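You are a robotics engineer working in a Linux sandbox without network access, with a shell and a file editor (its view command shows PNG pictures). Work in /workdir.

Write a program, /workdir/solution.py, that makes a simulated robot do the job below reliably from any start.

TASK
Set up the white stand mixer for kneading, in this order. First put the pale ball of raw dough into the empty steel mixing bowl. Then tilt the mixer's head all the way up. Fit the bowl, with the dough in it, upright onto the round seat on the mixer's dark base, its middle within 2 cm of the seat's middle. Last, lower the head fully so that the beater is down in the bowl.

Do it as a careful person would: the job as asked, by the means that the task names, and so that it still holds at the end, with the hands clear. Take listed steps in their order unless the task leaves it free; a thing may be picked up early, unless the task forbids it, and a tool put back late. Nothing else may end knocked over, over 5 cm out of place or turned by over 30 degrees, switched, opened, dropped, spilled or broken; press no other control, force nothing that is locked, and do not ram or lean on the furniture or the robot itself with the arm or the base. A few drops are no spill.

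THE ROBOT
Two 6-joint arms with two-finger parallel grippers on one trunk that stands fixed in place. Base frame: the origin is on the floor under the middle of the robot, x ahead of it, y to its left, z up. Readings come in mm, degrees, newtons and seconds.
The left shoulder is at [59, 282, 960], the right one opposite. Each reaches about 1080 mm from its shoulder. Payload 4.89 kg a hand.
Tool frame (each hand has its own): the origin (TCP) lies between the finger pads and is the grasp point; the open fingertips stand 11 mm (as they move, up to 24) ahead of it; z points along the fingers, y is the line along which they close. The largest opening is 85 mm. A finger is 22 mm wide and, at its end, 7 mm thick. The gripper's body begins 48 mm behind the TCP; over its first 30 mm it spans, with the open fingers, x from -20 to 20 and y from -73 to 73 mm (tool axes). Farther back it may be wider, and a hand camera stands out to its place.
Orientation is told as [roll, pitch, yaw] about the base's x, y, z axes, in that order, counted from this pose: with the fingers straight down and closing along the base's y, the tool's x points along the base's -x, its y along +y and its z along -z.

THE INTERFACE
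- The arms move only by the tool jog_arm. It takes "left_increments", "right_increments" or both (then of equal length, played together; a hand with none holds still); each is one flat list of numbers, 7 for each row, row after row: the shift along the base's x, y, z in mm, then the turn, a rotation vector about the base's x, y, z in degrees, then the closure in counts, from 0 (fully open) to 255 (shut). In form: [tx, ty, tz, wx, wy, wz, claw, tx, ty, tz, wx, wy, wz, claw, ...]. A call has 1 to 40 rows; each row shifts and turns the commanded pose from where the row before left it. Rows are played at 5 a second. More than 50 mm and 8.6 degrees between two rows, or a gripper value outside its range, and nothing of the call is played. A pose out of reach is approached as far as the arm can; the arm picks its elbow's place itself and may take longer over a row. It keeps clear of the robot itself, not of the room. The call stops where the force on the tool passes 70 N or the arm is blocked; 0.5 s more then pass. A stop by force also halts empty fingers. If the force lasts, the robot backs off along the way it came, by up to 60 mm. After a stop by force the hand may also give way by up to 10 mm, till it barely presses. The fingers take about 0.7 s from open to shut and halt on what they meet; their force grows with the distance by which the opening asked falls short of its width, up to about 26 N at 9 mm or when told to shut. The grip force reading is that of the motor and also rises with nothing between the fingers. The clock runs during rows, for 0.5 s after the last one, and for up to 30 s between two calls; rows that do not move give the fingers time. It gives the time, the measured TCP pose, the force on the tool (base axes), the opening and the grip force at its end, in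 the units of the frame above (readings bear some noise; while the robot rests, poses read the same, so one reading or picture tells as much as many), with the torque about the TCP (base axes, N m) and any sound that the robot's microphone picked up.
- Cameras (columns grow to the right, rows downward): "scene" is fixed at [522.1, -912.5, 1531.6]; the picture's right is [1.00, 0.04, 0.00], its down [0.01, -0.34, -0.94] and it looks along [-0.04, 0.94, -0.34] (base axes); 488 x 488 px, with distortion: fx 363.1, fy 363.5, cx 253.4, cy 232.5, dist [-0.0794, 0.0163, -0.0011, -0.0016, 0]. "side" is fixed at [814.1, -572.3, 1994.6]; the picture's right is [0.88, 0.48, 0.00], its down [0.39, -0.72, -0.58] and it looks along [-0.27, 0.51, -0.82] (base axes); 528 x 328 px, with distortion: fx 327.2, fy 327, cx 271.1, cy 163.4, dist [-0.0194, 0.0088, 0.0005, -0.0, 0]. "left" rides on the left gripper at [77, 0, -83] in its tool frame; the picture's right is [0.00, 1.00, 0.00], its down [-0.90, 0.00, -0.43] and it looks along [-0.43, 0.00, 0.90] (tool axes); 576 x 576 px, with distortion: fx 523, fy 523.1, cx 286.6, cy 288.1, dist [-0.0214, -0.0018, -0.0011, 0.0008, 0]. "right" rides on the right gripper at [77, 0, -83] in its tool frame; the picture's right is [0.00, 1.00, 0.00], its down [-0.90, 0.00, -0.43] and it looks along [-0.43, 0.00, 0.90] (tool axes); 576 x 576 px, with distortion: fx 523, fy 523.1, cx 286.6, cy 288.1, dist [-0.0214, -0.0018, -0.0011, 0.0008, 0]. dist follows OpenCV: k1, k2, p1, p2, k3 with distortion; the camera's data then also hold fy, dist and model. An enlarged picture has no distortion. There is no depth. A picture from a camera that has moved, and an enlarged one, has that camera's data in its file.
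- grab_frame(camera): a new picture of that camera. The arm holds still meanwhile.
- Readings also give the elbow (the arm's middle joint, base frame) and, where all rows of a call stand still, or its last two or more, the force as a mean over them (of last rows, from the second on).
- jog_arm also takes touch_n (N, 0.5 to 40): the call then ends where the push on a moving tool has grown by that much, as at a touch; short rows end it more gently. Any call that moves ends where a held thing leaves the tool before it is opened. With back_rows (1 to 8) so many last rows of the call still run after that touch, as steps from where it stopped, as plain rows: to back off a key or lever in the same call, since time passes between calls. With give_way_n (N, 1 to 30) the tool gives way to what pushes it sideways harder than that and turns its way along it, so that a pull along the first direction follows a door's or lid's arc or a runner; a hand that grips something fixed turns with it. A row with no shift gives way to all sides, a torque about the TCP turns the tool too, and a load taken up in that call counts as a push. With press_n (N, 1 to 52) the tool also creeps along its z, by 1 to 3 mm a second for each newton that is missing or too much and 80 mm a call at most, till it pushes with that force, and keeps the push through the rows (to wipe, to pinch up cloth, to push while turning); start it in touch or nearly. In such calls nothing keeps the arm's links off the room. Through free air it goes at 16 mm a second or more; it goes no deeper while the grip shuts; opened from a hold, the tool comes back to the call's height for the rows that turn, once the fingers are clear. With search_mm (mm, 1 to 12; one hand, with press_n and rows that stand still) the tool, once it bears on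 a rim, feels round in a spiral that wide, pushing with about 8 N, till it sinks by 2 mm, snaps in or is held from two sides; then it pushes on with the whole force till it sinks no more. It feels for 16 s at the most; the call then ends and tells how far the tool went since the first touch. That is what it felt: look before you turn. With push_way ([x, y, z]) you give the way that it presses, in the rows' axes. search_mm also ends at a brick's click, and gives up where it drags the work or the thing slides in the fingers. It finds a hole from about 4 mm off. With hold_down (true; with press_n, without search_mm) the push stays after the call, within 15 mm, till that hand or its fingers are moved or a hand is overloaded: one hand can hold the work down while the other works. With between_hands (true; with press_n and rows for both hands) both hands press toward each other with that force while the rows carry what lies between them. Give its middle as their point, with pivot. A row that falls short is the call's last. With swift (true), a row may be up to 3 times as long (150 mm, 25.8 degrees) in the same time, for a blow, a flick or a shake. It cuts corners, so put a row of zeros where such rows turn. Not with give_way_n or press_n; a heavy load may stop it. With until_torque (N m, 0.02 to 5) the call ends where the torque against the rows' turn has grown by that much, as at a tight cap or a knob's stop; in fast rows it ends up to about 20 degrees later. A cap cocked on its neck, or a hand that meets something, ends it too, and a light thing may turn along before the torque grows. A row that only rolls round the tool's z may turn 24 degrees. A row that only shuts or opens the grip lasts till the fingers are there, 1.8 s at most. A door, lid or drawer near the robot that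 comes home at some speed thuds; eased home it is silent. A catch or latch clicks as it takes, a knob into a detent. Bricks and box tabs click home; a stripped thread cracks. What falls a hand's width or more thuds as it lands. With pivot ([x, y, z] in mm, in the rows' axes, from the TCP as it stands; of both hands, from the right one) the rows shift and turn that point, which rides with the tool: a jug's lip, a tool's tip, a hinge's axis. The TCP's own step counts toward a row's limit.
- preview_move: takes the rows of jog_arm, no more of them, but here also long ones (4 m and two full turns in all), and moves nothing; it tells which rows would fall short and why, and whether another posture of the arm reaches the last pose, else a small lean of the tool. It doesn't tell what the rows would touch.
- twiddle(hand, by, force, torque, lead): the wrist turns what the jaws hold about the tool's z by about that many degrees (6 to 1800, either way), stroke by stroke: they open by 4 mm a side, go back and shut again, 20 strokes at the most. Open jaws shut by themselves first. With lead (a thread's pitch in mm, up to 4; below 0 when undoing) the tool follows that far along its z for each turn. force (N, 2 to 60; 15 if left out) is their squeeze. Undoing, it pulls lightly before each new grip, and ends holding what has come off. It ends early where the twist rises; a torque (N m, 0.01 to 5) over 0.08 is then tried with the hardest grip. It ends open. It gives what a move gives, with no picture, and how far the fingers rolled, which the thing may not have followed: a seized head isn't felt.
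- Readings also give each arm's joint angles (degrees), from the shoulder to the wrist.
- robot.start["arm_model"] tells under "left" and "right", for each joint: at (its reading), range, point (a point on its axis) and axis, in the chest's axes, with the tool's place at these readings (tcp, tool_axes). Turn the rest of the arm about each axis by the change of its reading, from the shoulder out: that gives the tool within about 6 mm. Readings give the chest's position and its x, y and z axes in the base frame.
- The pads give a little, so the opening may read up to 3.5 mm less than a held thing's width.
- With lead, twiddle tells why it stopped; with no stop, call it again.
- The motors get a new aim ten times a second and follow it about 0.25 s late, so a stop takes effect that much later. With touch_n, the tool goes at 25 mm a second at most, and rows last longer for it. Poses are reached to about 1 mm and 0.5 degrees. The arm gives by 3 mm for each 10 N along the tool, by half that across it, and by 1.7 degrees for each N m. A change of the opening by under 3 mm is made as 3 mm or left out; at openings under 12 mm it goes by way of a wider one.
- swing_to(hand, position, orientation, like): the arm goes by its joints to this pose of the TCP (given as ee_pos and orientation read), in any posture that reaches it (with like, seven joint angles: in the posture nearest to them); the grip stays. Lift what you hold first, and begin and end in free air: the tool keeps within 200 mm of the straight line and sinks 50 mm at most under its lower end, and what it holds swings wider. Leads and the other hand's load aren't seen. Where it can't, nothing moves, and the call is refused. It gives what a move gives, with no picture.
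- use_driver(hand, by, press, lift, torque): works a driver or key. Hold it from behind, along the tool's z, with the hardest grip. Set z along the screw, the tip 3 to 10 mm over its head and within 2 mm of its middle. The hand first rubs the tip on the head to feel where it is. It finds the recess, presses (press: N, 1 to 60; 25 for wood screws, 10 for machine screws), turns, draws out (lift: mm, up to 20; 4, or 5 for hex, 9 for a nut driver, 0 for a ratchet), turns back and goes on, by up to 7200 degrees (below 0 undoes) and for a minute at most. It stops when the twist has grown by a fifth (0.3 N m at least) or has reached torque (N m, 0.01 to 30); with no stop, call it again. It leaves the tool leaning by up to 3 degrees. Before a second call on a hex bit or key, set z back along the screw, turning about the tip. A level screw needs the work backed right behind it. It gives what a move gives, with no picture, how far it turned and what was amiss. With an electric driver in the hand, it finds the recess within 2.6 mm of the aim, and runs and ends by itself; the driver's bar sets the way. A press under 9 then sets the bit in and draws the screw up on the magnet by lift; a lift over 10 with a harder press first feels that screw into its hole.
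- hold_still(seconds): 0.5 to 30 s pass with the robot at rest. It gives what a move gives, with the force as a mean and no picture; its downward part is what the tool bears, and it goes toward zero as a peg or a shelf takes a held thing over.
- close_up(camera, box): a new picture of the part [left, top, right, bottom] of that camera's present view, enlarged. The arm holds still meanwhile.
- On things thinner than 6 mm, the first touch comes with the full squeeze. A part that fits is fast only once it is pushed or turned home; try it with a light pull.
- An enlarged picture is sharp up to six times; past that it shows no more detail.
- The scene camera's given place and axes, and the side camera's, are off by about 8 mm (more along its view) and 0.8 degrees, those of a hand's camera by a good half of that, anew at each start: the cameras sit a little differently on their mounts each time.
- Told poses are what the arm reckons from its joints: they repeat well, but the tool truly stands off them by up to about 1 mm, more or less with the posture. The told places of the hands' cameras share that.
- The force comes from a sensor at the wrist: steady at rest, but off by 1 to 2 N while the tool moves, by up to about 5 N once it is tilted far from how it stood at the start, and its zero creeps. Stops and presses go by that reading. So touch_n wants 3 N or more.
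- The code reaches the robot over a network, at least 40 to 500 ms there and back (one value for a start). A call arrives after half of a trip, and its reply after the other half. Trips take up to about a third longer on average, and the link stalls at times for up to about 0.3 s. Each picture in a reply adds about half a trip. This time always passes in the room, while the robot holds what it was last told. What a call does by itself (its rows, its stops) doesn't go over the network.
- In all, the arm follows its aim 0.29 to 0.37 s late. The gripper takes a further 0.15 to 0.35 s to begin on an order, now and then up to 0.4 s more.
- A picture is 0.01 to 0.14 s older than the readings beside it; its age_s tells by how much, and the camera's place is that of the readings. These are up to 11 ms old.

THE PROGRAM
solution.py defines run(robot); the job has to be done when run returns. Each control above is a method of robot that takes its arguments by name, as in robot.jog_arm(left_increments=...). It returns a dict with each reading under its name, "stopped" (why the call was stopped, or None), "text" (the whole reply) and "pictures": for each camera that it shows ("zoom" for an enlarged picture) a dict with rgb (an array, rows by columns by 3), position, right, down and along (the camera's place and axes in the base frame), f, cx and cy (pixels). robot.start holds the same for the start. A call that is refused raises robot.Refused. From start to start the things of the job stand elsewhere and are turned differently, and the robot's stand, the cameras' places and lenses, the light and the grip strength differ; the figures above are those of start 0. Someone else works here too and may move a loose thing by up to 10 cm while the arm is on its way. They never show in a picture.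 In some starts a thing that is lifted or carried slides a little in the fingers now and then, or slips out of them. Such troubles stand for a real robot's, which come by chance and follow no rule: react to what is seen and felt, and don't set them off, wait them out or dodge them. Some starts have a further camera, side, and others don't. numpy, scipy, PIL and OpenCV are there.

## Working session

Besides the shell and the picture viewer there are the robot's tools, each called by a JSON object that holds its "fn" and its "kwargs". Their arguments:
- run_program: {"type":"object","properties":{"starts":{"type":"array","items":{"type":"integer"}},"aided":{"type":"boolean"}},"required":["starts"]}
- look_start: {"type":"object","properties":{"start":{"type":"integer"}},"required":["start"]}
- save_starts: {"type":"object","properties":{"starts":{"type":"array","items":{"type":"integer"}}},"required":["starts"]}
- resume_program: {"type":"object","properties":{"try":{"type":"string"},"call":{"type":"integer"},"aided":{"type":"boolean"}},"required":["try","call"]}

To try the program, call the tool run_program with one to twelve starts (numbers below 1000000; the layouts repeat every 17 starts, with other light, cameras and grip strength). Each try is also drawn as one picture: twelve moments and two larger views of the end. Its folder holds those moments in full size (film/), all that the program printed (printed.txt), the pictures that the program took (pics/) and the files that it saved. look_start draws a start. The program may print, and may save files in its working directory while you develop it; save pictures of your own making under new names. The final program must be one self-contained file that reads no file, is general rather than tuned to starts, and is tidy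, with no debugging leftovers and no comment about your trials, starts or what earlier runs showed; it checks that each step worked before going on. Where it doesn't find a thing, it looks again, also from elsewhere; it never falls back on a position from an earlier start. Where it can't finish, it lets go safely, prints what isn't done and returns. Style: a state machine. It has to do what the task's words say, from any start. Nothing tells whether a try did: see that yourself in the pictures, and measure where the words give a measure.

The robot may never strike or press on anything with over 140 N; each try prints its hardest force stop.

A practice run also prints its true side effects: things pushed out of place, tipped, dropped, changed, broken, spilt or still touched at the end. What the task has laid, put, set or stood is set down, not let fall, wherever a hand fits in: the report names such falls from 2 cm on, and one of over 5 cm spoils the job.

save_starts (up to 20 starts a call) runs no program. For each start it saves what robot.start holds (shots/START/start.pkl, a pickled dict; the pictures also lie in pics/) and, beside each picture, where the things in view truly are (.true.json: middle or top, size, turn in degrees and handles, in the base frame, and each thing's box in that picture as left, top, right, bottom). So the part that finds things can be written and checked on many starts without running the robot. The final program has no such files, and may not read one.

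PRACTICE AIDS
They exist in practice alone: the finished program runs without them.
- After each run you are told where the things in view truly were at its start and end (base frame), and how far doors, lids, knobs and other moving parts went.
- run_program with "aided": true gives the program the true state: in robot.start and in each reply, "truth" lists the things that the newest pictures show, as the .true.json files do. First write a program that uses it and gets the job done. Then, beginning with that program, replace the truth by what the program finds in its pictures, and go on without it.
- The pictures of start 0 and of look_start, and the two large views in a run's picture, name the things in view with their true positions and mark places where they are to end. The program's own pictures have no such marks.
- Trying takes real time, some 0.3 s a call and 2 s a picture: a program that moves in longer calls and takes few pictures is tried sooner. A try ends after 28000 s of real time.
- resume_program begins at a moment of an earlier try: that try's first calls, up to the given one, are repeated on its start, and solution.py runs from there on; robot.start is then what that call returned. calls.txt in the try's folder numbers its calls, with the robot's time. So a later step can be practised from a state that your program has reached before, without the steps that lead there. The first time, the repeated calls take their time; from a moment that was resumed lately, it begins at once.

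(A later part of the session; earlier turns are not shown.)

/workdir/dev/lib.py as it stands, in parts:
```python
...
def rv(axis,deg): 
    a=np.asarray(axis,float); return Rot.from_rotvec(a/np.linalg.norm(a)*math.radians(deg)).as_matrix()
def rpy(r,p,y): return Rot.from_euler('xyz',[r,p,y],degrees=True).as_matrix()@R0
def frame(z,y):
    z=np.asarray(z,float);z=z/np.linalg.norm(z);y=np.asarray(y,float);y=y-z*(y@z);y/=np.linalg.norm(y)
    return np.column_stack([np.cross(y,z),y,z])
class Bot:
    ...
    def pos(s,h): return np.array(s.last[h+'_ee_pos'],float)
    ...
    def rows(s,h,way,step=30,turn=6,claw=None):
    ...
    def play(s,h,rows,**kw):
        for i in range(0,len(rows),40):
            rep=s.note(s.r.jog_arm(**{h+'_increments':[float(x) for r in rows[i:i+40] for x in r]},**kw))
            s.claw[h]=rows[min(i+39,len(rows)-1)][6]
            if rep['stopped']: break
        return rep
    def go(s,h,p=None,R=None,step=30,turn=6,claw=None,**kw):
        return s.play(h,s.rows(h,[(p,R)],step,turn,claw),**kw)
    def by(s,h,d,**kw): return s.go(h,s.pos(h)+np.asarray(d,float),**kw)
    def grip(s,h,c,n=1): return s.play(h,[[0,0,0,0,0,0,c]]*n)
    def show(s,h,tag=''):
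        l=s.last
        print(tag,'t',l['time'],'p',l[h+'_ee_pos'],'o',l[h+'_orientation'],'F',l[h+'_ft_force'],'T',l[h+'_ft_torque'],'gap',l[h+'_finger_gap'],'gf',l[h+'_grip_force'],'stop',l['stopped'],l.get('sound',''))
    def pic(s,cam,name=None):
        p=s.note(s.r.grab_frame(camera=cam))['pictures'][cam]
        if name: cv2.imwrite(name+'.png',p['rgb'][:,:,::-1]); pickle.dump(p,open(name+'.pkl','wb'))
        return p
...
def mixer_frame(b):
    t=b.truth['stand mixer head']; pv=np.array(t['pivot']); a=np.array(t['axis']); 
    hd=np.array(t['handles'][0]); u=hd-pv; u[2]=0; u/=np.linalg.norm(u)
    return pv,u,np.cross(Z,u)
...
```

```bash
cd /workdir; cut -c1-200 runs/004_start10/printed.txt | head -75
```

```text
 t 5.9 p [681.4, -399.7, 938.7] o [0.0, -0.3, 0.0] F [-0.3, 0.7, 15.9] T [-0.05, 0.03, -0.01] gap 86.5 gf 1.6 stop None 
 t 8.1 p [681.8, -400.3, 942.2] o [0.0, -0.6, -0.1] F [-0.6, 0.3, 23.1] T [0.03, 0.01, 0.0] gap 48.0 gf 17.7 stop None 
 t 10.0 p [678.7, -398.9, 988.9] o [0.0, 0.1, -0.2] F [-0.1, -0.1, -3.6] T [0.02, -0.02, -0.01] gap 23.5 gf 19.3 stop None 
 t 19.2 p [623.0, 150.0, 1158.9] o [0.4, -0.1, -0.2] F [0.4, -0.3, -3.1] T [0.03, 0.05, 0.0] gap 20.0 gf 7.4 stop None 
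1060 t 22.2 p [626.3, 169.4, 1059.8] o [0.4, -0.1, -0.2] F [-0.1, 0.0, -2.7] T [0.0, -0.03, 0.0] gap 19.5 gf 7.6 stop None 
     [('ball of dough', [625.0, 169.0, 1027.0], None, None, None), ('mixer bowl', [644.0, 170.0, 985.0], 0, None, 0.0)]
1020 t 23.8 p [625.5, 169.3, 1019.8] o [0.4, -0.1, -0.2] F [-0.1, 0.5, -2.8] T [-0.07, 0.0, 0.0] gap 19.5 gf 7.9 stop None 
     [('ball of dough', [624.0, 169.0, 987.0], None, None, None), ('mixer bowl', [644.0, 170.0, 985.0], 0, None, 0.0)]
1000 t 25.1 p [626.0, 170.8, 1000.5] o [0.4, -0.1, -0.2] F [-0.3, 0.1, -3.1] T [-0.02, -0.04, 0.0] gap 19.5 gf 7.1 stop None 
     [('ball of dough', [625.0, 170.0, 968.0], None, None, None), ('mixer bowl', [644.0, 170.0, 985.0], 0, None, 0.0)]
990 t 26.4 p [626.0, 169.8, 990.9] o [0.4, -0.1, -0.2] F [-0.1, 0.3, -0.8] T [-0.01, -0.03, 0.0] gap 19.5 gf 7.7 stop None 
     [('ball of dough', [625.0, 169.0, 960.0], None, None, None), ('mixer bowl', [644.0, 170.0, 985.0], 0, None, 0.0)]
980 t 27.6 p [626.0, 170.0, 980.8] o [0.4, -0.1, -0.1] F [-0.1, 0.5, 2.1] T [-0.05, -0.02, 0.01] gap 20.0 gf 8.0 stop None 
     [('ball of dough', [625.0, 169.0, 953.0], None, None, None), ('mixer bowl', [644.0, 170.0, 985.0], 0, None, 0.0)]
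 t 29.9 p [626.0, 170.0, 980.4] o [0.4, -0.1, -0.2] F [0.1, 0.5, 0.5] T [-0.08, 0.02, 0.0] gap 44.8 gf 0.0 stop None 
 t 31.2 p [626.0, 170.0, 980.4] o [0.4, -0.1, -0.2] F [0.1, 0.2, 1.0] T [-0.04, 0.02, 0.01] gap 62.0 gf 0.0 stop None 
 t 34.2 p [625.0, 169.0, 1135.6] o [0.5, -0.3, -0.2] F [-0.3, 0.3, -0.4] T [-0.05, -0.02, -0.01] gap 62.0 gf 0.1 stop None 
     [('ball of dough', [625.0, 170.0, 951.0], None, None, None), ('mixer bowl', [644.0, 170.0, 985.0], 0, None, 0.0)]
rim t 46.5 p [626.1, 269.9, 1040.6] o [0.1, -0.2, 0.0] F [0.0, 0.1, 0.2] T [-0.02, -0.01, 0.0] gap 41.5 gf 0.1 stop None 
 t 48.1 p [626.0, 269.2, 1040.9] o [-0.1, -0.2, 0.0] F [0.0, -2.0, 0.7] T [-0.17, -0.03, -0.03] gap 5.2 gf 23.8 stop None 
 t 49.2 p [625.8, 270.2, 1047.6] o [1.2, -0.1, 0.0] F [-0.3, 0.0, -7.9] T [0.56, 0.01, -0.03] gap 5.2 gf 24.0 stop None 
     [('mixer bowl', [644.0, 176.0, 987.0], 3, None, 0.0)]
 t 50.9 p [626.4, 270.7, 1060.3] o [0.2, -0.2, 0.0] F [0.2, 0.5, -9.5] T [0.79, 0.04, -0.01] gap 6.5 gf 24.3 stop None 
     [('mixer bowl', [645.0, 176.0, 998.0], 3, None, 0.0)]
 t 52.1 p [626.1, 270.2, 1070.5] o [0.1, -0.2, 0.0] F [0.4, 0.1, -9.3] T [0.86, 0.08, -0.01] gap 6.8 gf 25.0 stop None 
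     [('mixer bowl', [645.0, 176.0, 1008.0], 4, None, 0.0)]
 t 53.4 p [626.3, 269.9, 1080.3] o [0.1, -0.2, 0.0] F [0.5, 0.1, -8.9] T [0.86, 0.08, -0.02] gap 6.8 gf 24.0 stop None 
     [('mixer bowl', [645.0, 176.0, 1018.0], 4, None, 0.0)]
 t 54.6 p [626.8, 270.7, 1090.2] o [0.1, -0.2, 0.0] F [-0.5, 0.1, -9.5] T [0.86, -0.05, -0.02] gap 6.8 gf 24.4 stop None 
     [('mixer bowl', [645.0, 177.0, 1028.0], 4, None, 0.0)]
 t 55.9 p [626.4, 270.6, 1100.3] o [0.1, -0.2, 0.0] F [0.0, 0.2, -9.6] T [0.85, 0.0, -0.01] gap 6.8 gf 23.6 stop None 
     [('mixer bowl', [645.0, 177.0, 1038.0], 4, None, 0.0)]
 t 61.7 p [626.5, 270.6, 1100.3] o [0.1, -0.2, 0.0] F [-0.1, 0.1, -9.6] T [0.86, -0.01, -0.01] gap 6.8 gf 24.0 stop None 
     [('mixer bowl', [645.0, 177.0, 1038.0], 4, None, 0.0)]
 t 65.1 p [626.7, 270.0, 1044.6] o [-0.4, -0.2, 0.0] F [0.0, 0.1, -8.1] T [0.53, -0.06, 0.03] gap 5.2 gf 23.9 stop stopped in row 14 (left hand): the force on the tool changed by as much as was asked;
     [('mixer bowl', [645.0, 174.0, 986.0], 1, None, 0.0)]
     [('mixer bowl', [645.0, 176.0, 985.0], 0, None, 0.0)]
 t 75.0 p [728.5, -123.2, 1288.1] o [24.9, -0.1, -87.0] F [-0.8, 0.4, -0.1] T [-0.03, -0.11, -0.02] gap 28.0 gf 0.1 stop None 
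 t 79.7 p [769.3, -121.6, 1202.2] o [25.0, -0.1, -87.0] F [-5.6, 0.5, 3.8] T [-0.08, -0.12, -0.07] gap 27.5 gf 0.1 stop None 
 t 81.2 p [771.3, -121.3, 1199.7] o [25.1, -0.4, -86.3] F [1.5, 0.0, 0.6] T [-0.23, -0.09, 0.38] gap 10.8 gf 25.1 stop None 
 t 82.7 p [771.2, -121.4, 1199.7] o [25.3, -0.4, -86.2] F [17.4, 2.9, 2.6] T [-0.2, -0.02, 0.46] gap 10.8 gf 25.2 stop None 
     [('stand mixer', [937.0, -112.0, 1022.0], 0, None, -87.0), ('stand mixer head', [948.0, -111.0, 1196.0], None, -0.0, None)]
 t 84.2 p [771.1, -121.4, 1199.7] o [25.6, -0.3, -86.2] F [34.1, 6.2, 3.7] T [-0.15, -0.07, 0.57] gap 10.8 gf 24.5 stop None 
     [('stand mixer', [937.0, -112.0, 1022.0], 0, None, -87.0), ('stand mixer head', [948.0, -111.0, 1196.0], None, -0.0, None)]
 t 85.6 p [769.1, -121.7, 1199.6] o [25.8, -0.1, -86.2] F [49.5, 8.9, 5.1] T [-0.13, -0.09, 0.56] gap 10.5 gf 25.3 stop None 
     [('stand mixer', [936.0, -112.0, 1023.0], 0, None, -87.0), ('stand mixer head', [946.0, -111.0, 1197.0], None, -0.0, None)]
 t 87.1 p [764.4, -122.0, 1199.1] o [25.7, -0.1, -86.1] F [49.5, 8.8, 3.6] T [-0.13, -0.02, 0.56] gap 10.5 gf 24.8 stop None 
     [('stand mixer', [935.0, -112.0, 1025.0], 1, None, -87.0), ('stand mixer head', [941.0, -112.0, 1199.0], None, -0.0, None)]
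 t 88.6 p [759.2, -122.1, 1198.6] o [25.7, -0.1, -86.1] F [49.4, 8.8, 2.5] T [-0.17, 0.0, 0.54] gap 10.5 gf 25.4 stop None 
     [('stand mixer', [932.0, -112.0, 1027.0], 2, None, -87.0), ('stand mixer head', [936.0, -112.0, 1201.0], None, -0.0, None)]
 t 90.0 p [754.0, -122.4, 1198.3] o [25.7, -0.1, -86.1] F [48.6, 8.0, 0.8] T [-0.1, -0.09, 0.57] gap 10.5 gf 25.1 stop None 
     [('stand mixer', [930.0, -112.0, 1030.0], 3, None, -87.0), ('stand mixer head', [931.0, -112.0, 1204.0], None, -0.0, None)]
 t 91.5 p [748.8, -123.1, 1199.0] o [25.8, -0.2, -86.2] F [47.6, 7.4, 2.4] T [-0.13, -0.14, 0.55] gap 10.8 gf 25.0 stop None 
     [('stand mixer', [928.0, -112.0, 1031.0], 4, None, -87.0), ('stand mixer head', [926.0, -112.0, 1205.0], None, -0.0, None)]
 t 92.9 p [743.8, -123.9, 1199.6] o [26.0, -0.1, -86.2] F [47.7, 7.0, 2.9] T [-0.11, -0.18, 0.54] gap 10.8 gf 25.1 stop None 
     [('stand mixer', [925.0, -112.0, 1033.0], 5, None, -86.0), ('stand mixer head', [922.0, -112.0, 1206.0], None, -0.0, None)]
 t 94.4 p [738.9, -124.0, 1198.8] o [25.9, -0.2, -86.2] F [47.4, 5.3, 2.2] T [-0.12, -0.19, 0.54] gap 10.8 gf 25.1 stop None 
     [('stand mixer', [923.0, -112.0, 1035.0], 6, None, -86.0), ('stand mixer head', [917.0, -112.0, 1209.0], None, -0.0, None)]
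 t 95.8 p [733.5, -124.3, 1200.7] o [26.3, -0.2, -86.2] F [47.0, 5.6, 4.1] T [-0.12, -0.38, 0.53] gap 10.8 gf 24.7 stop None 
     [('stand mixer', [920.0, -113.0, 1035.0], 6, None, -87.0), ('stand mixer head', [912.0, -113.0, 1209.0], None, -0.0, None)]
```

```bash
cd /workdir; cat > dev/e4.py <<'E'
FR=5
def run(robot):
    b=Bot(robot); h='right'
    pv,u,v=mixer_frame(b); hd=np.array(b.truth['stand mixer head']['handles'][0])
    def tr(*n):
        b.pic('scene'); print('    ',[(b.truth[k].get('centre'),b.truth[k].get('tilt'),b.truth[k].get('now'),b.truth[k].get('yaw')) for k in n])
    def tool(pitch): return frame(-u*math.cos(math.radians(pitch))-Z*math.sin(math.radians(pitch)), Z)
    R=tool(25)
    b.go(h,[550,-300,1280],rpy(0,-65,0))
    b.go(h,hd-R[:,2]*100,R,claw=130)
    b.go(h,hd-R[:,2]*8,R,step=10);
    F0=np.array(b.last['right_ft_force'])
    b.grip(h,255);b.show(h)
    off=-R[:,2]*8
    b.play(h,b.rows(h,[(pv+rv(-v,a)@(hd-pv)+off,None) for a in range(2,21,2)],step=12));b.show(h);tr('stand mixer','stand mixer head')
    for i in range(45):
        F=np.array(b.last['right_ft_force'])-F0
        e=math.asin(min(1,(b.pos(h)[2]-off[2]-1142)/306.2))
        r=u*math.cos(e)+Z*math.sin(e); t=-u*math.sin(e)+Z*math.cos(e)
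        d=t*(5 if -F@t<45 else 2)+r*np.clip((F@r-FR)/6,-5,5)+v*np.clip((F@v)/10,-2,2)
        b.play(h,[[*(d/2),0,0,0,255]]*2)
        F=np.array(b.last['right_ft_force'])-F0
        print('el %.1f Ft %.1f Fr %.1f Fv %.1f'%(math.degrees(e)-10.5,-F@t,F@r,F@v),b.pos(h),b.last['right_finger_gap'],b.last['stopped'],b.last.get('sound',''),end='');tr('stand mixer','stand mixer head')
        if b.last['stopped'] or -F@t>55: break
    b.grip(h,130);b.show(h)
    b.by(h,-R[:,2]*80);tr('stand mixer','stand mixer head')
E
cat dev/lib.py dev/e4.py > solution.py
```

```text
(no output)
```

{"fn": "run_program", "kwargs": {"starts": [10], "aided": true}}

```text
start 10: the program ran to its end; ended at 59 s after 73 calls; force stops 0; side effects: none; picture: runs/005_start10/film.png
truly, at the start (base frame, mm): ball of dough middle [680.0, -400.0, 929.0]; mixer bowl top [626.0, 170.0, 916.0], turned 0.0 degrees; stand mixer head middle [948.0, -111.0, 1196.0], turned to -0.0 degrees (shut 0.0, open 50.0); mixer bowl middle [644.0, 170.0, 985.0], turned 0.0 degrees; stand mixer middle [937.0, -112.0, 1022.0], turned -87.0 degrees; kettle lid middle [819.0, 435.0, 1125.0], turned to -0.0 degrees (shut 0.0, open 82.0); kettle switch middle [721.0, 383.0, 948.0], turned to 0.0 degrees (shut 0.0, open 14.0); kettle middle [818.0, 407.0, 1024.0], turned -90.0 degrees; stand mixer beater middle [867.0, -116.0, 1041.0], turned to 0.0 degrees (shut 0.0, open 180.0)
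truly, at the end (base frame, mm): ball of dough middle [680.0, -400.0, 929.0]; mixer bowl top [626.0, 170.0, 916.0], turned 0.0 degrees; stand mixer head middle [1004.0, -117.0, 1272.0], turned to 50.0 degrees (shut 0.0, open 50.0); mixer bowl middle [644.0, 170.0, 985.0], turned 0.0 degrees; stand mixer middle [908.0, -117.0, 1022.0], turned -90.0 degrees; stand mixer beater middle [834.0, -117.0, 1234.0], turned to 0.0 degrees (shut 0.0, open 180.0); stand mixer speed dial middle [1054.0, -190.0, 1216.0], turned to 0.0 degrees (shut 0.0, open 120.0); kettle lid middle [819.0, 435.0, 1125.0], turned to -0.0 degrees (shut 0.0, open 82.0); kettle switch middle [721.0, 383.0, 948.0], turned to 0.0 degrees (shut 0.0, open 14.0); kettle middle [818.0, 407.0, 1024.0], turned -90.0 degrees
truly, parts that move: stand mixer head turns from 0 (shut) to 50 (open) degrees: -0 at the start, -0 to 50 on the way, 50 at the end; kettle lid turns from 0 (shut) to 82 (open) degrees: -0 at the start, -0 to -0 on the way, -0 at the end; kettle switch turns from 0 (shut) to 14 (open) degrees: 0 at the start, 0 to 0 on the way, 0 at the end; stand mixer beater turns from 0 (shut) to 180 (open) degrees: 0 at the start, 0 to 0 on the way, 0 at the end; stand mixer speed dial turns from 0 (shut) to 120 (open) degrees: 0 at the start, 0 to 0 on the way, 0 at the end
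7.0, 1022.0], 0, None, -90.0), ([989.0, -117.0, 1260.0], None, 37.1, None)]
el 36.3 Ft 23.4 Fr 5.8 Fv 1.1 [ 851.5 -116.8 1372.4] 10.8 None      [([919.0, -117.0, 1022.0], 0, None, -90.0), ([990.0, -117.0, 1261.0], None, 38.2, None)]
el 37.4 Ft 19.7 Fr 5.0 Fv 1.0 [ 855.5 -116.7 1376.3] 10.8 None      [([918.0, -117.0, 1022.0], 0, None, -90.0), ([991.0, -117.0, 1262.0], None, 39.4, None)]
el 38.5 Ft 20.6 Fr 4.2 Fv 1.1 [ 859.2 -116.7 1379.7] 10.8 None      [([917.0, -117.0, 1022.0], 0, None, -90.0), ([992.0, -117.0, 1263.0], None, 40.5, None)]
el 39.4 Ft 22.1 Fr 4.3 Fv 1.1 [ 863.  -116.7 1383.1] 10.8 None      [([916.0, -117.0, 1022.0], 0, None, -90.0), ([994.0, -117.0, 1265.0], None, 41.6, None)]
el 40.4 Ft 21.5 Fr 6.4 Fv 0.9 [ 866.4 -116.7 1386.6] 10.8 None      [([915.0, -117.0, 1022.0], 0, None, -90.0), ([995.0, -117.0, 1266.0], None, 42.6, None)]
el 41.5 Ft 21.9 Fr 4.7 Fv 2.6 [ 870.3 -116.5 1390.1] 10.8 None      [([914.0, -117.0, 1022.0], 0, None, -90.0), ([996.0, -117.0, 1267.0], None, 43.8, None)]
el 42.6 Ft 19.1 Fr 6.1 Fv 0.4 [ 874.4 -116.6 1394. ] 10.8 None      [([912.0, -117.0, 1022.0], 0, None, -90.0), ([998.0, -117.0, 1268.0], None, 45.1, None)]
el 43.8 Ft 17.1 Fr 5.9 Fv 2.6 [ 879.  -116.5 1398.1] 10.8 None      [([911.0, -117.0, 1022.0], 0, None, -90.0), ([999.0, -117.0, 1269.0], None, 46.3, None)]
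el 45.1 Ft 17.0 Fr 7.0 Fv 2.4 [ 882.7 -116.6 1400.8] 10.8 None      [([910.0, -117.0, 1022.0], 0, None, -90.0), ([1001.0, -117.0, 1270.0], None, 47.4, None)]
el 46.0 Ft 14.2 Fr 5.3 Fv 2.1 [ 887.5 -116.5 1404.4] 10.8 None      [([909.0, -117.0, 1022.0], 0, None, -90.0), ([1003.0, -117.0, 1271.0], None, 48.7, None)]
el 47.3 Ft 16.5 Fr 6.6 Fv 2.2 [ 890.7 -116.7 1406.9] 10.8 None      [([909.0, -117.0, 1022.0], 0, None, -90.0), ([1004.0, -117.0, 1271.0], None, 49.5, None)]
el 48.2 Ft 28.9 Fr 5.3 Fv 2.8 [ 892.5 -116.4 1408.1] 10.8 None      [([908.0, -117.0, 1022.0], 0, None, -90.0), ([1004.0, -117.0, 1272.0], None, 50.0, None)]
el 48.6 Ft 48.7 Fr 4.1 Fv 3.4 [ 892.6 -116.4 1408.2] 10.8 None      [([908.0, -117.0, 1022.0], 0, None, -90.0), ([1004.0, -117.0, 1272.0], None, 50.0, None)]
el 48.6 Ft 55.7 Fr 5.3 Fv 4.5 [ 892.7 -116.3 1408.2] 10.5 None      [([908.0, -117.0, 1022.0], 0, None, -90.0), ([1004.0, -117.0, 1272.0], None, 50.0, None)]
 t 57.0 p [891.4, -116.5, 1409.1] o [64.5, 1.2, -88.3] F [-4.6, 0.0, 2.5] T [-0.02, -0.04, -0.04] gap 43.2 gf 0.4 stop None 
     [([908.0, -117.0, 1022.0], 0, None, -90.0), ([1004.0, -117.0, 1272.0], None, 50.0, None)]
```

```bash
cd /workdir; cut -c1-200 runs/005_start10/printed.txt | sed 's/None//g; s/\.0,/,/g; s/  */ /g' | head -32
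```

```text
 t 11.0 p [763.7, -121.9, 1201.6] o [64.7, -0.4, -86.9] F [-0.3, 0.2, 3.3] T [-0.2, -0.09, 0.12] gap 10.8 gf 25.0 stop 
 t 13.8 p [799.5, -119.8, 1297.6] o [64.4, -0.1, -86.9] F [-6.5, -2.9, -5.3] T [-0.07, 0.05, 0.04] gap 10.8 gf 24.9 stop 
 [([937, -112, 1022.0], 0, , -87.0), ([972, -110, 1234.0], , 19.3, )]
el 19.3 Ft 7.1 Fr 2.3 Fv 0.2 [ 802.3 -119.5 1302.5] 10.8 [([937, -112, 1022.0], 0, , -87.0), ([974, -110, 1236.0], , 20.4, )]
el 20.4 Ft 7.2 Fr 3.3 Fv 0.9 [ 805.1 -119.4 1306.5] 10.8 [([937, -112, 1022.0], 0, , -87.0), ([976, -110, 1237.0], , 21.3, )]
el 21.2 Ft 7.3 Fr 3.8 Fv 0.2 [ 807.5 -119.2 1310.5] 10.8 [([937, -112, 1022.0], 0, , -87.0), ([977, -110, 1239.0], , 22.2, )]
el 22.1 Ft 6.9 Fr 3.2 Fv 0.6 [ 810.6 -119.2 1314.7] 10.8 [([937, -112, 1022.0], 0, , -87.0), ([979, -110, 1240.0], , 23.1, )]
el 23.1 Ft 12.1 Fr 5.7 Fv 1.0 [ 812.5 -119. 1317.6] 10.8 [([937, -112, 1022.0], 0, , -87.0), ([980, -109, 1241.0], , 23.8, )]
el 23.7 Ft 24.5 Fr 8.2 Fv 2.3 [ 812.6 -119. 1317.7] 10.5 [([937, -112, 1022.0], 0, , -87.0), ([980, -109, 1241.0], , 23.8, )]
el 23.7 Ft 26.0 Fr 8.5 Fv 2.1 [ 814.6 -118.4 1322.1] 10.5 [([936, -113, 1022.0], 0, , -88.0), ([980, -111, 1243.0], , 24.8, )]
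el 24.7 Ft 22.2 Fr 7.5 Fv 0.7 [ 818. -118.6 1328.5] 10.8 [([934, -115, 1022.0], 0, , -88.0), ([981, -114, 1245.0], , 26.3, )]
el 26.2 Ft 21.8 Fr 8.2 Fv -0.6 [ 820.2 -118.2 1332.6] 10.8 [([933, -116, 1022.0], 0, , -89.0), ([982, -114, 1247.0], , 27.4, )]
el 27.2 Ft 23.2 Fr 8.1 Fv -0.3 [ 823.1 -118. 1336.9] 10.8 [([931, -116, 1022.0], 0, , -89.0), ([983, -115, 1248.0], , 28.4, )]
el 28.2 Ft 22.5 Fr 7.6 Fv -0.7 [ 825.8 -117.5 1341.3] 10.8 [([930, -116, 1022.0], 0, , -89.0), ([983, -115, 1250.0], , 29.5, )]
el 29.3 Ft 22.9 Fr 8.1 Fv -0.5 [ 828.7 -117.3 1345.5] 10.8 [([929, -117, 1022.0], 0, , -90.0), ([984, -116, 1251.0], , 30.6, )]
el 30.3 Ft 23.6 Fr 7.7 Fv -0.1 [ 831.4 -117.1 1349.4] 10.8 [([928, -117, 1022.0], 0, , -90.0), ([985, -117, 1253.0], , 31.7, )]
el 31.3 Ft 23.0 Fr 6.8 Fv 0.4 [ 834.9 -117.1 1353.9] 10.8 [([926, -117, 1022.0], 0, , -90.0), ([986, -117, 1254.0], , 32.8, )]
el 32.4 Ft 23.8 Fr 6.1 Fv 0.2 [ 837.9 -117.1 1357.4] 10.8 [([925, -117, 1022.0], 0, , -90.0), ([986, -117, 1256.0], , 33.9, )]
el 33.3 Ft 23.1 Fr 6.2 Fv 0.8 [ 840.9 -116.9 1361.3] 10.8 [([923, -117, 1022.0], 0, , -90.0), ([987, -117, 1257.0], , 35, )]
el 34.3 Ft 23.6 Fr 6.4 Fv 0.9 [ 844.3 -117. 1365.1] 10.8 [([922, -117, 1022.0], 0, , -90.0), ([988, -117, 1258.0], , 36.1, )]
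el 35.4 Ft 23.8 Fr 4.8 Fv 1.0 [ 847.8 -116.9 1368.7] 10.8 [([921, -117, 1022.0], 0, , -90.0), ([989, -117, 1260.0], , 37.1, )]
el 36.3 Ft 23.4 Fr 5.8 Fv 1.1 [ 851.5 -116.8 1372.4] 10.8 [([919, -117, 1022.0], 0, , -90.0), ([990, -117, 1261.0], , 38.2, )]
el 37.4 Ft 19.7 Fr 5.0 Fv 1.0 [ 855.5 -116.7 1376.3] 10.8 [([918, -117, 1022.0], 0, , -90.0), ([991, -117, 1262.0], , 39.4, )]
el 38.5 Ft 20.6 Fr 4.2 Fv 1.1 [ 859.2 -116.7 1379.7] 10.8 [([917, -117, 1022.0], 0, , -90.0), ([992, -117, 1263.0], , 40.5, )]
el 39.4 Ft 22.1 Fr 4.3 Fv 1.1 [ 863. -116.7 1383.1] 10.8 [([916, -117, 1022.0], 0, , -90.0), ([994, -117, 1265.0], , 41.6, )]
el 40.4 Ft 21.5 Fr 6.4 Fv 0.9 [ 866.4 -116.7 1386.6] 10.8 [([915, -117, 1022.0], 0, , -90.0), ([995, -117, 1266.0], , 42.6, )]
el 41.5 Ft 21.9 Fr 4.7 Fv 2.6 [ 870.3 -116.5 1390.1] 10.8 [([914, -117, 1022.0], 0, , -90.0), ([996, -117, 1267.0], , 43.8, )]
el 42.6 Ft 19.1 Fr 6.1 Fv 0.4 [ 874.4 -116.6 1394. ] 10.8 [([912, -117, 1022.0], 0, , -90.0), ([998, -117, 1268.0], , 45.1, )]
el 43.8 Ft 17.1 Fr 5.9 Fv 2.6 [ 879. -116.5 1398.1] 10.8 [([911, -117, 1022.0], 0, , -90.0), ([999, -117, 1269.0], , 46.3, )]
el 45.1 Ft 17.0 Fr 7.0 Fv 2.4 [ 882.7 -116.6 1400.8] 10.8 [([910, -117, 1022.0], 0, , -90.0), ([1001, -117, 1270.0], , 47.4, )]
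el 46.0 Ft 14.2 Fr 5.3 Fv 2.1 [ 887.5 -116.5 1404.4] 10.8 [([909, -117, 1022.0], 0, , -90.0), ([1003, -117, 1271.0], , 48.7, )]
el 47.3 Ft 16.5 Fr 6.6 Fv 2.2 [ 890.7 -116.7 1406.9] 10.8 [([909, -117, 1022.0], 0, , -90.0), ([1004, -117, 1271.0], , 49.5, )]
```

```bash
cd /workdir; mkdir -p src; cat > src/a_geom.py <<'E'
"""Set up a stand mixer: dough into the bowl, head up, bowl onto the seat, head down.

Lengths are in mm, angles in degrees, forces in N, all in the robot's base frame.
"""
import itertools
import math
from dataclasses import dataclass, replace

import cv2
import numpy as np
from scipy import ndimage
from scipy.spatial import ConvexHull
from scipy.spatial.transform import Rotation

HANDS = ("left", "right")
X, Y, Z = np.eye(3)
TOOL_DOWN = np.diag([-1.0, 1.0, -1.0])

# The counter.
TOP = 910.0
COUNTER_DEPTH = 625.0

# The mixer, in its own axes: forward, sideways, and up from the counter.
SEAT = np.array([70.0, 0.0, 33.0])
SEAT_RADIUS = 55.0
HINGE = np.array([-135.0, 0.0, 232.0])
GRIP_BAR = np.array([166.0, 0.0, 288.0])
HEAD_UP = 50.0

# The bowl: its wall as (radius, height), and its ear, the loop handle, likewise.
RIM_RADIUS, RIM_HEIGHT = 99.0, 150.0
BOWL_WALL = np.array([[0, 4], [42, 4], [45, 14], [72, 35], [88, 65], [97, 105], [99, 150.0]])
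BOWL_EAR = np.array([[99, 132], [122, 132], [132, 122], [132, 78], [122, 68], [92, 68.0]])


class Trouble(Exception):
    """A step did not work out; the text says what was seen or felt."""


# ---------------------------------------------------------------- geometry

def unit(v):
    v = np.asarray(v, float)
    return v / np.linalg.norm(v, axis=-1, keepdims=True)


def heading(angle):
    return np.array([math.cos(math.radians(angle)), math.sin(math.radians(angle)), 0.0])


def bearing(v):
    return math.degrees(math.atan2(v[1], v[0]))


def wrap(angle):
    return (angle + 180.0) % 360.0 - 180.0


def turn(axis, angle):
    return Rotation.from_rotvec(unit(axis) * angle, degrees=True).as_matrix()


def turn_between(a, b):
    return Rotation.from_matrix(b @ a.T).as_rotvec(degrees=True)


def tool_axes(along, closing):
    z = unit(along)
    y = unit(closing - z * (closing @ z))
    return np.column_stack([np.cross(y, z), y, z])


def leaning(yaw, lean, towards):
    """Tool turned by yaw, its fingers leaning from straight down towards a bearing."""
    return turn(np.cross(heading(towards), Z), lean) @ turn(Z, yaw) @ TOOL_DOWN


def densify(poses, step=20.0, twist=5.0):
    """Poses (place, axes) along the straight legs between the given ones."""
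    out = [poses[0]]
    for (p, a), (q, b) in zip(poses, poses[1:]):
        w = turn_between(a, b)
        n = max(1, math.ceil(np.linalg.norm(q - p) / step), math.ceil(np.linalg.norm(w) / twist))
        share = np.arange(1, n + 1)[:, None] / n
        out += zip(p + (q - p) * share, Rotation.from_rotvec(w * share, degrees=True).as_matrix() @ a)
    return out


@dataclass(frozen=True)
class Mixer:
    x: float
    y: float
    facing: float
    tilt: float = 0.0

    @property
    def forward(self):
        return heading(self.facing)

    @property
    def sideways(self):
        return heading(self.facing + 90)

    def frame(self, head=False):
        """Origin and axes of the body, or of the tilting head."""
        origin = np.array([self.x, self.y, TOP])
        axes = np.column_stack([self.forward, self.sideways, Z])
        if head:
            tilted = axes @ turn(-Y, self.tilt)
            return origin + axes @ HINGE - tilted @ HINGE, tilted
        return origin, axes

    def place(self, points, head=False):
        origin, axes = self.frame(head)
        return origin + points @ axes.T

    def local(self, points, head=False):
        origin, axes = self.frame(head)
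        return (points - origin) @ axes


@dataclass(frozen=True)
class Bowl:
    x: float
    y: float
    z: float = TOP
    ear: float = 0.0

    @property
    def foot(self):
        return np.array([self.x, self.y, self.z])

    def ring(self, radius, height, angles):
        a = np.radians(angles)
        return self.foot + np.column_stack([radius * np.cos(a), radius * np.sin(a), np.full(len(a), height)])

    def ear_points(self, profile=BOWL_EAR):
        return self.foot + profile[:, :1] * heading(self.ear) + profile[:, 1:] * Z

E
cat > src/b_plan.py <<'E'

# ---------------------------------------------------------------- arms and clearance

class Arm:
    """Kinematics of one arm, elbow up, for many poses at once, and its outline as balls."""

    def __init__(self, start, hand):
        model = start["arm_model"][hand]
        point, axis = np.array(model["point"]), np.array(model["axis"])
        across = unit(axis[1])
        self.mirror = np.array([1.0, 1.0 if hand == "left" else -1.0, 1.0])
        self.base = (np.array(start["chest position"]) + point[0]) * self.mirror
        self.offsets = (point[[1, 3, 5]] - point[0]) @ across * self.mirror[1]
        self.upper = np.linalg.norm(np.cross(point[3] - point[1], across))
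        self.fore = np.linalg.norm(np.cross(point[4] - point[3], across))
        self.wrist = abs((point[6] - point[5]) @ axis[5])
        self.tool = abs((np.array(model["tcp"]) - point[5]) @ axis[6])
        self.limits = np.delete(np.array(model["range"]), 2, axis=0)
        self.limits[2, 0] = 14.0
        self.limits[4] = 12.0, 168.0

    def joints(self, places, axes):
        """Joint angles for tool poses; NaN where a pose is out of reach."""
        x, z = axes[:, :, 0] * self.mirror, axes[:, :, 2] * self.mirror
        centre = places * self.mirror - self.tool * z - self.base
        with np.errstate(invalid="ignore", divide="ignore"):
            pan = (np.arctan2(centre[:, 1], centre[:, 0])
                   - np.arcsin(self.offsets[2] / np.hypot(centre[:, 0], centre[:, 1])))
            out = np.column_stack([np.cos(pan), np.sin(pan), 0 * pan])
            across = np.cross(Z, out)
            link = unit(np.cross(z, across))
            end = centre - self.wrist * link
            far, high = (end * out).sum(1), end[:, 2]
            elbow = np.arccos((far ** 2 + high ** 2 - self.upper ** 2 - self.fore ** 2)
                              / (2 * self.upper * self.fore))
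            lift = np.arctan2(far, high) - np.arctan2(self.fore * np.sin(elbow),
                                                      self.upper + self.fore * np.cos(elbow))
            pitch = lift + elbow + np.arctan2(link[:, 2], (link * out).sum(1))
            swing = np.pi / 2 + np.arcsin((z * across).sum(1))
        roll = np.arctan2((np.cross(link, x) * z).sum(1), -(link * x).sum(1))
        return np.degrees(np.column_stack([-pan, lift, elbow, pitch, swing, roll]))

    def slack(self, q):
        """How far each posture stays inside the joints' ranges."""
        gap = np.minimum(q - self.limits[:, 0], self.limits[:, 1] - q).min(1)
        return np.nan_to_num(gap, nan=-90.0)

    def chain(self, q):
        """Corner points of the arm from the shoulder out, and the tool's place and axes."""
        pan, lift, elbow, pitch, swing, roll = np.radians(np.nan_to_num(q)).T[:, :, None]
        out = np.cos(pan) * X - np.sin(pan) * Y
        across = np.cross(Z, out)

        def raised(angle):
            return np.sin(angle) * out + np.cos(angle) * Z

        bend = self.base + self.upper * raised(lift)
        end = bend + self.fore * raised(lift + elbow)
        link = raised(lift + elbow - pitch + np.pi / 2)
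        z = np.sin(swing) * np.cross(across, link) - np.cos(swing) * across
        x = -np.cos(roll) * link + np.sin(roll) * np.cross(z, link)
        first, second, third = (d * across for d in self.offsets)
        centre = end + third + self.wrist * link
        corners = [self.base + first, bend + first, bend + second, end + second,
                   end + second + 20 * across, end + third, end + third - 20 * link,
                   centre, centre - 20 * z, centre + 135 * z]
        x, z = x * self.mirror, z * self.mirror
        return (np.stack(corners, 1) * self.mirror, (centre * self.mirror) + self.tool * z,
                np.stack([x, np.cross(z, x), z], 2))

    def balls(self, q, tool):
        """Centres and radii of balls that cover the arm and a tool outline (x, y, z, radius)."""
        corners, places, axes = self.chain(q)
        centres, radii = [], []
        for a, b, count, radius in ((0, 1, 8, 62), (1, 2, 3, 66), (2, 3, 10, 48), (4, 5, 5, 48),
                                    (6, 7, 4, 48), (8, 9, 6, 45)):
            share = np.linspace(0, 1, count)[:, None]
            centres.append(corners[:, a, None] * (1 - share) + corners[:, b, None] * share)
            radii += [radius] * count
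        centres.append(places[:, None] + np.einsum("nij,kj->nki", axes, tool[:, :3]))
        return np.concatenate(centres, 1), np.concatenate([radii, tool[:, 3]])


def gripper(gap, fingers=True):
    """Outline of the gripper with its camera, as balls (x, y, z, radius) in tool axes."""
    balls = [(0, 0, -85, 39), (84, 0, -98, 25), (55, 0, -112, 20), (-48, 0, -100, 22)]
    for side in (-1, 1):
        balls += [(0, side * (36 + gap / 6), -62, 23), (0, side * (16 + gap * 0.42), -34, 16)]
        if fingers:
            balls += [(0, side * (gap / 2 + 2), z, 10) for z in (-12, 8)]
    return np.array(balls, float)


def box_distance(points, low, high):
    low, high = np.array(low, float), np.array(high, float)
    d = np.abs(points - (low + high) / 2) - (high - low) / 2
    return np.linalg.norm(np.maximum(d, 0), axis=-1) + np.minimum(d.max(-1), 0)


def line_distance(points, line):
    best = np.inf
    for a, b in zip(line, line[1:]):
        share = np.clip((points - a) @ (b - a) / ((b - a) @ (b - a)), 0, 1)
        best = np.minimum(best, np.linalg.norm(points - a - share[..., None] * (b - a), axis=-1))
    return best


BODY_BOXES = (((-175, -127, 0), (175, 127, 33)), ((-160, -60, 0), (-40, 60, 230)))
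HEAD_BOXES = (((-172, -66, 224), (140, 66, 346)), ((-115, 60, 258), (-55, 90, 318)),
              ((32, -38, 205), (108, 38, 230)), ((63, -52, 72), (77, 52, 210)),
              ((135, -48, 281), (173, 48, 295)))


@dataclass(frozen=True)
class Room:
    """What an arm has to keep clear of."""
    edge: float
    mixer: Mixer = None
    bowl: Bowl = None
    boxes: tuple = ()
    balls: tuple = None

    def distance(self, points):
        d = box_distance(points, (self.edge - 40, -3000, 0), (3000, 3000, TOP))
        d = np.minimum(d, self.edge + COUNTER_DEPTH - 10 - points[..., 0])
        for box in self.boxes:
            d = np.minimum(d, box_distance(points, *box))
        if self.mixer:
            for head, boxes in ((False, BODY_BOXES), (True, HEAD_BOXES)):
                local = self.mixer.local(points, head)
                for box in boxes:
                    d = np.minimum(d, box_distance(local, *box))
        if self.bowl:
            local = points - self.bowl.foot
            section = np.stack([np.hypot(local[..., 0], local[..., 1]), local[..., 2]], -1)
            d = np.minimum(d, line_distance(section, BOWL_WALL) - 2)
            d = np.minimum(d, line_distance(points, self.bowl.ear_points()) - 5)
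        if self.balls:
            for centre, radius in zip(*self.balls):
                d = np.minimum(d, np.linalg.norm(points - centre, axis=-1) - radius)
        return d

    def clearance(self, arm, q, tool):
        """Least distance of the arm from the room in each posture; far below 0 if out of reach."""
        slack = arm.slack(q)
        gap = slack - 100.0
        ok = slack >= 0
        if ok.any():
            centres, radii = arm.balls(q[ok], tool)
            gap[ok] = (self.distance(centres) - radii).min(1)
        return gap

E
cat > dev/common.py <<'E'
import glob,json,pickle,sys
src=''.join(open(f).read() for f in sorted(glob.glob('/workdir/src/*.py')))
exec(compile(src,'all','exec'))
np.set_printoptions(precision=1,suppress=True,linewidth=170)
def things(s):
    seen={}
    for f in glob.glob(f'/workdir/shots/{s}/pics/*.true.json'):
        for t in json.load(open(f))['things']: seen[t['name']+('_top' if 'top' in t else '')]=t
    return seen
def from_truth(t):
    hd=t['stand mixer head']; d=np.array(hd['handles'][0])-hd['pivot']; f=bearing(d)
    c=np.array(hd['pivot'])+135*heading(f)
    b=t['mixer bowl']; e=b['yaw']; p=np.array(b['centre'])-18.3*heading(e)
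    return Mixer(c[0],c[1],f,hd['now']),Bowl(p[0],p[1],b['foot_top_z'][0],e),np.array(t['ball of dough']['centre'])
def layout(s):
    st=pickle.load(open(f'/workdir/shots/{s%17}/start.pkl','rb'))
    m,b,d=from_truth(things(s%17))
    return st,m,b,d,d[0]-155
E
cat > dev/t1.py <<'E'
exec(open('/workdir/dev/common.py').read())
for s in (0,8,13):
    st=layout(s)[0]
    for h in HANDS:
        a=Arm(st,h); R=Rotation.from_euler('xyz',st[h+'_orientation'],degrees=True).as_matrix()@TOOL_DOWN
        q=a.joints(np.array([st[h+'_ee_pos']]),R[None]); c,p,A=a.chain(q)
        print(q[0],st[h+'_joint angles'],p[0]-st[h+'_ee_pos'],np.abs(A[0]-R).max().round(4),c[0,2]-st[h+'_elbow'])
print(a.offsets,a.upper,a.fore,a.wrist,a.tool)
for s in range(17):
    st,m,b,d,edge=layout(s); a=Arm(st,'right'); room=Room(edge,m,b)
    out=[]
    for lean in (0,10,20,30,40):
        C=[(y,lean,t) for y in range(-180,180,15) for t in (range(-180,180,15) if lean else [0])]
        R=np.array([leaning(*c) for c in C]); g=np.full(len(C),99.)
        for z in (985,1020,1060,1120):
            g=np.minimum(g,room.clearance(a,a.joints(np.tile([b.x,b.y,z],(len(C),1)),R),gripper(45)))
        i=g.argmax(); out.append('%4.0f %s'%(g[i],C[i]))
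    print(s,round(m.x),round(m.y),round(m.facing),round(b.x),round(b.y),' | '.join(out))
E
python3 dev/t1.py
```

```text
[ 0.5 -3.8 80.9 77.1 90.   0.5] [0.5, -3.8, 0.0, 80.9, 77.1, 90.0, 0.5] [-0. -0.  0.] 0.0 [-0.4  0.3 -0.1]
[15.5 12.9  5.1 18.1 90.  15.5] [15.5, 12.5, 0.0, 5.8, 18.4, 90.0, 15.5] [0. 0. 0.] 0.0 [ 1.9  1.1 -0.9]
[11.5  5.  17.  22.  90.  11.6] [11.5, 5.0, 0.0, 16.9, 21.9, 90.0, 11.5] [0. 0. 0.] 0.0 [-0.4 -0.3  0.6]
[ 0.6 -4.  81.  77.2 90.   0.7] [0.6, -3.9, 0.0, 81.0, 77.1, 90.0, 0.7] [0. 0. 0.] 0.0 [-0.3 -0.3 -0. ]
[ 0.5 -3.8 80.9 77.1 90.   0.5] [0.5, -3.8, 0.0, 80.9, 77.1, 90.0, 0.5] [0. 0. 0.] 0.0 [-0.   0.3  0.1]
[ 3.  -3.6 25.8 22.2 89.9  2.9] [2.9, -3.6, 0.0, 25.9, 22.2, 89.8, 2.8] [ 0. -0. -0.] 0.0 [ 0.4 -0.5  0.4]
[-138.   -7. -134.] 425.03799546003603 391.97985585469394 99.94964999999996 242.09578999999997
0 704 -106 -178 616 219 -190 (-180, 0, 0) |    9 (-180, 10, 0) |    7 (105, 20, -15) |   -3 (120, 30, 15) |  -16 (-105, 40, 0)
1 949 -190 -92 625 58    0 (-165, 0, 0) |   15 (-15, 10, -165) |    7 (-120, 20, 0) |   -3 (-120, 30, 135) |  -16 (-60, 40, 45)
2 913 -201 90 678 161 -190 (-180, 0, 0) |   15 (-135, 10, 15) |    7 (150, 20, 30) |   -3 (-180, 30, 75) |  -16 (-60, 40, 45)
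3 939 -179 96 758 143 -190 (-180, 0, 0) | -190 (-180, 10, -180) |    7 (-165, 20, 75) |   -3 (-15, 30, 90) |  -16 (-150, 40, 105)
4 726 -92 165 670 195 -190 (-180, 0, 0) |  -58 (-180, 10, 45) |  -20 (-180, 20, -15) |   -3 (-120, 30, -15) |  -16 (-75, 40, -30)
5 916 -117 88 631 76    0 (165, 0, 0) |   15 (75, 10, -75) |    7 (165, 20, 45) |   -3 (-150, 30, -45) |  -16 (-150, 40, -45)
6 891 -67 159 642 235 -190 (-180, 0, 0) | -190 (-180, 10, -180) |    7 (-105, 20, 15) |   -3 (-180, 30, 75) |  -16 (-165, 40, 90)
7 815 -75 -168 697 235 -190 (-180, 0, 0) | -190 (-180, 10, -180) |    7 (-90, 20, 30) |   -3 (-90, 30, 15) |  -16 (-90, 40, 15)
8 958 20 98 626 204 -190 (-180, 0, 0) |   15 (-180, 10, 30) |    7 (-120, 20, 0) |   -3 (-135, 30, 120) |  -16 (-105, 40, 0)
9 817 -201 154 743 125 -190 (-180, 0, 0) | -112 (-180, 10, 30) |    7 (-135, 20, -15) |   -3 (105, 30, 0) |  -16 (-120, 40, -15)
10 937 -112 -177 626 170 -102 (-180, 0, 0) |   15 (-165, 10, -15) |    7 (-135, 20, -15) |   -3 (-150, 30, -45) |  -16 (-60, 40, 45)
11 741 -60 -165 661 234 -190 (-180, 0, 0) | -190 (-180, 10, -180) |    7 (135, 20, 15) |   -3 (-120, 30, -15) |  -16 (-90, 40, 15)
12 982 -97 177 729 161 -190 (-180, 0, 0) | -190 (-180, 10, -180) |    7 (165, 20, 45) |   -3 (135, 30, 30) |  -16 (-75, 40, 30)
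13 923 -277 -101 704 111 -190 (-180, 0, 0) |   15 (-90, 10, 60) |    7 (150, 20, 30) |   -3 (-45, 30, 60) |  -16 (-180, 40, 75)
14 683 -62 -180 633 223 -190 (-180, 0, 0) |  -41 (-180, 10, 30) |  -14 (-180, 20, -15) |   -3 (90, 30, -15) |  -16 (-105, 40, 0)
15 937 -174 178 812 83 -190 (-180, 0, 0) | -190 (-180, 10, -180) |    7 (-105, 20, 15) |   -3 (-90, 30, 15) |  -16 (-60, 40, 45)
16 770 -104 176 755 153 -190 (-180, 0, 0) | -190 (-180, 10, -180) |  -60 (-180, 20, 15) |  -12 (-135, 30, -15) |  -16 (-120, 40, -15)
```

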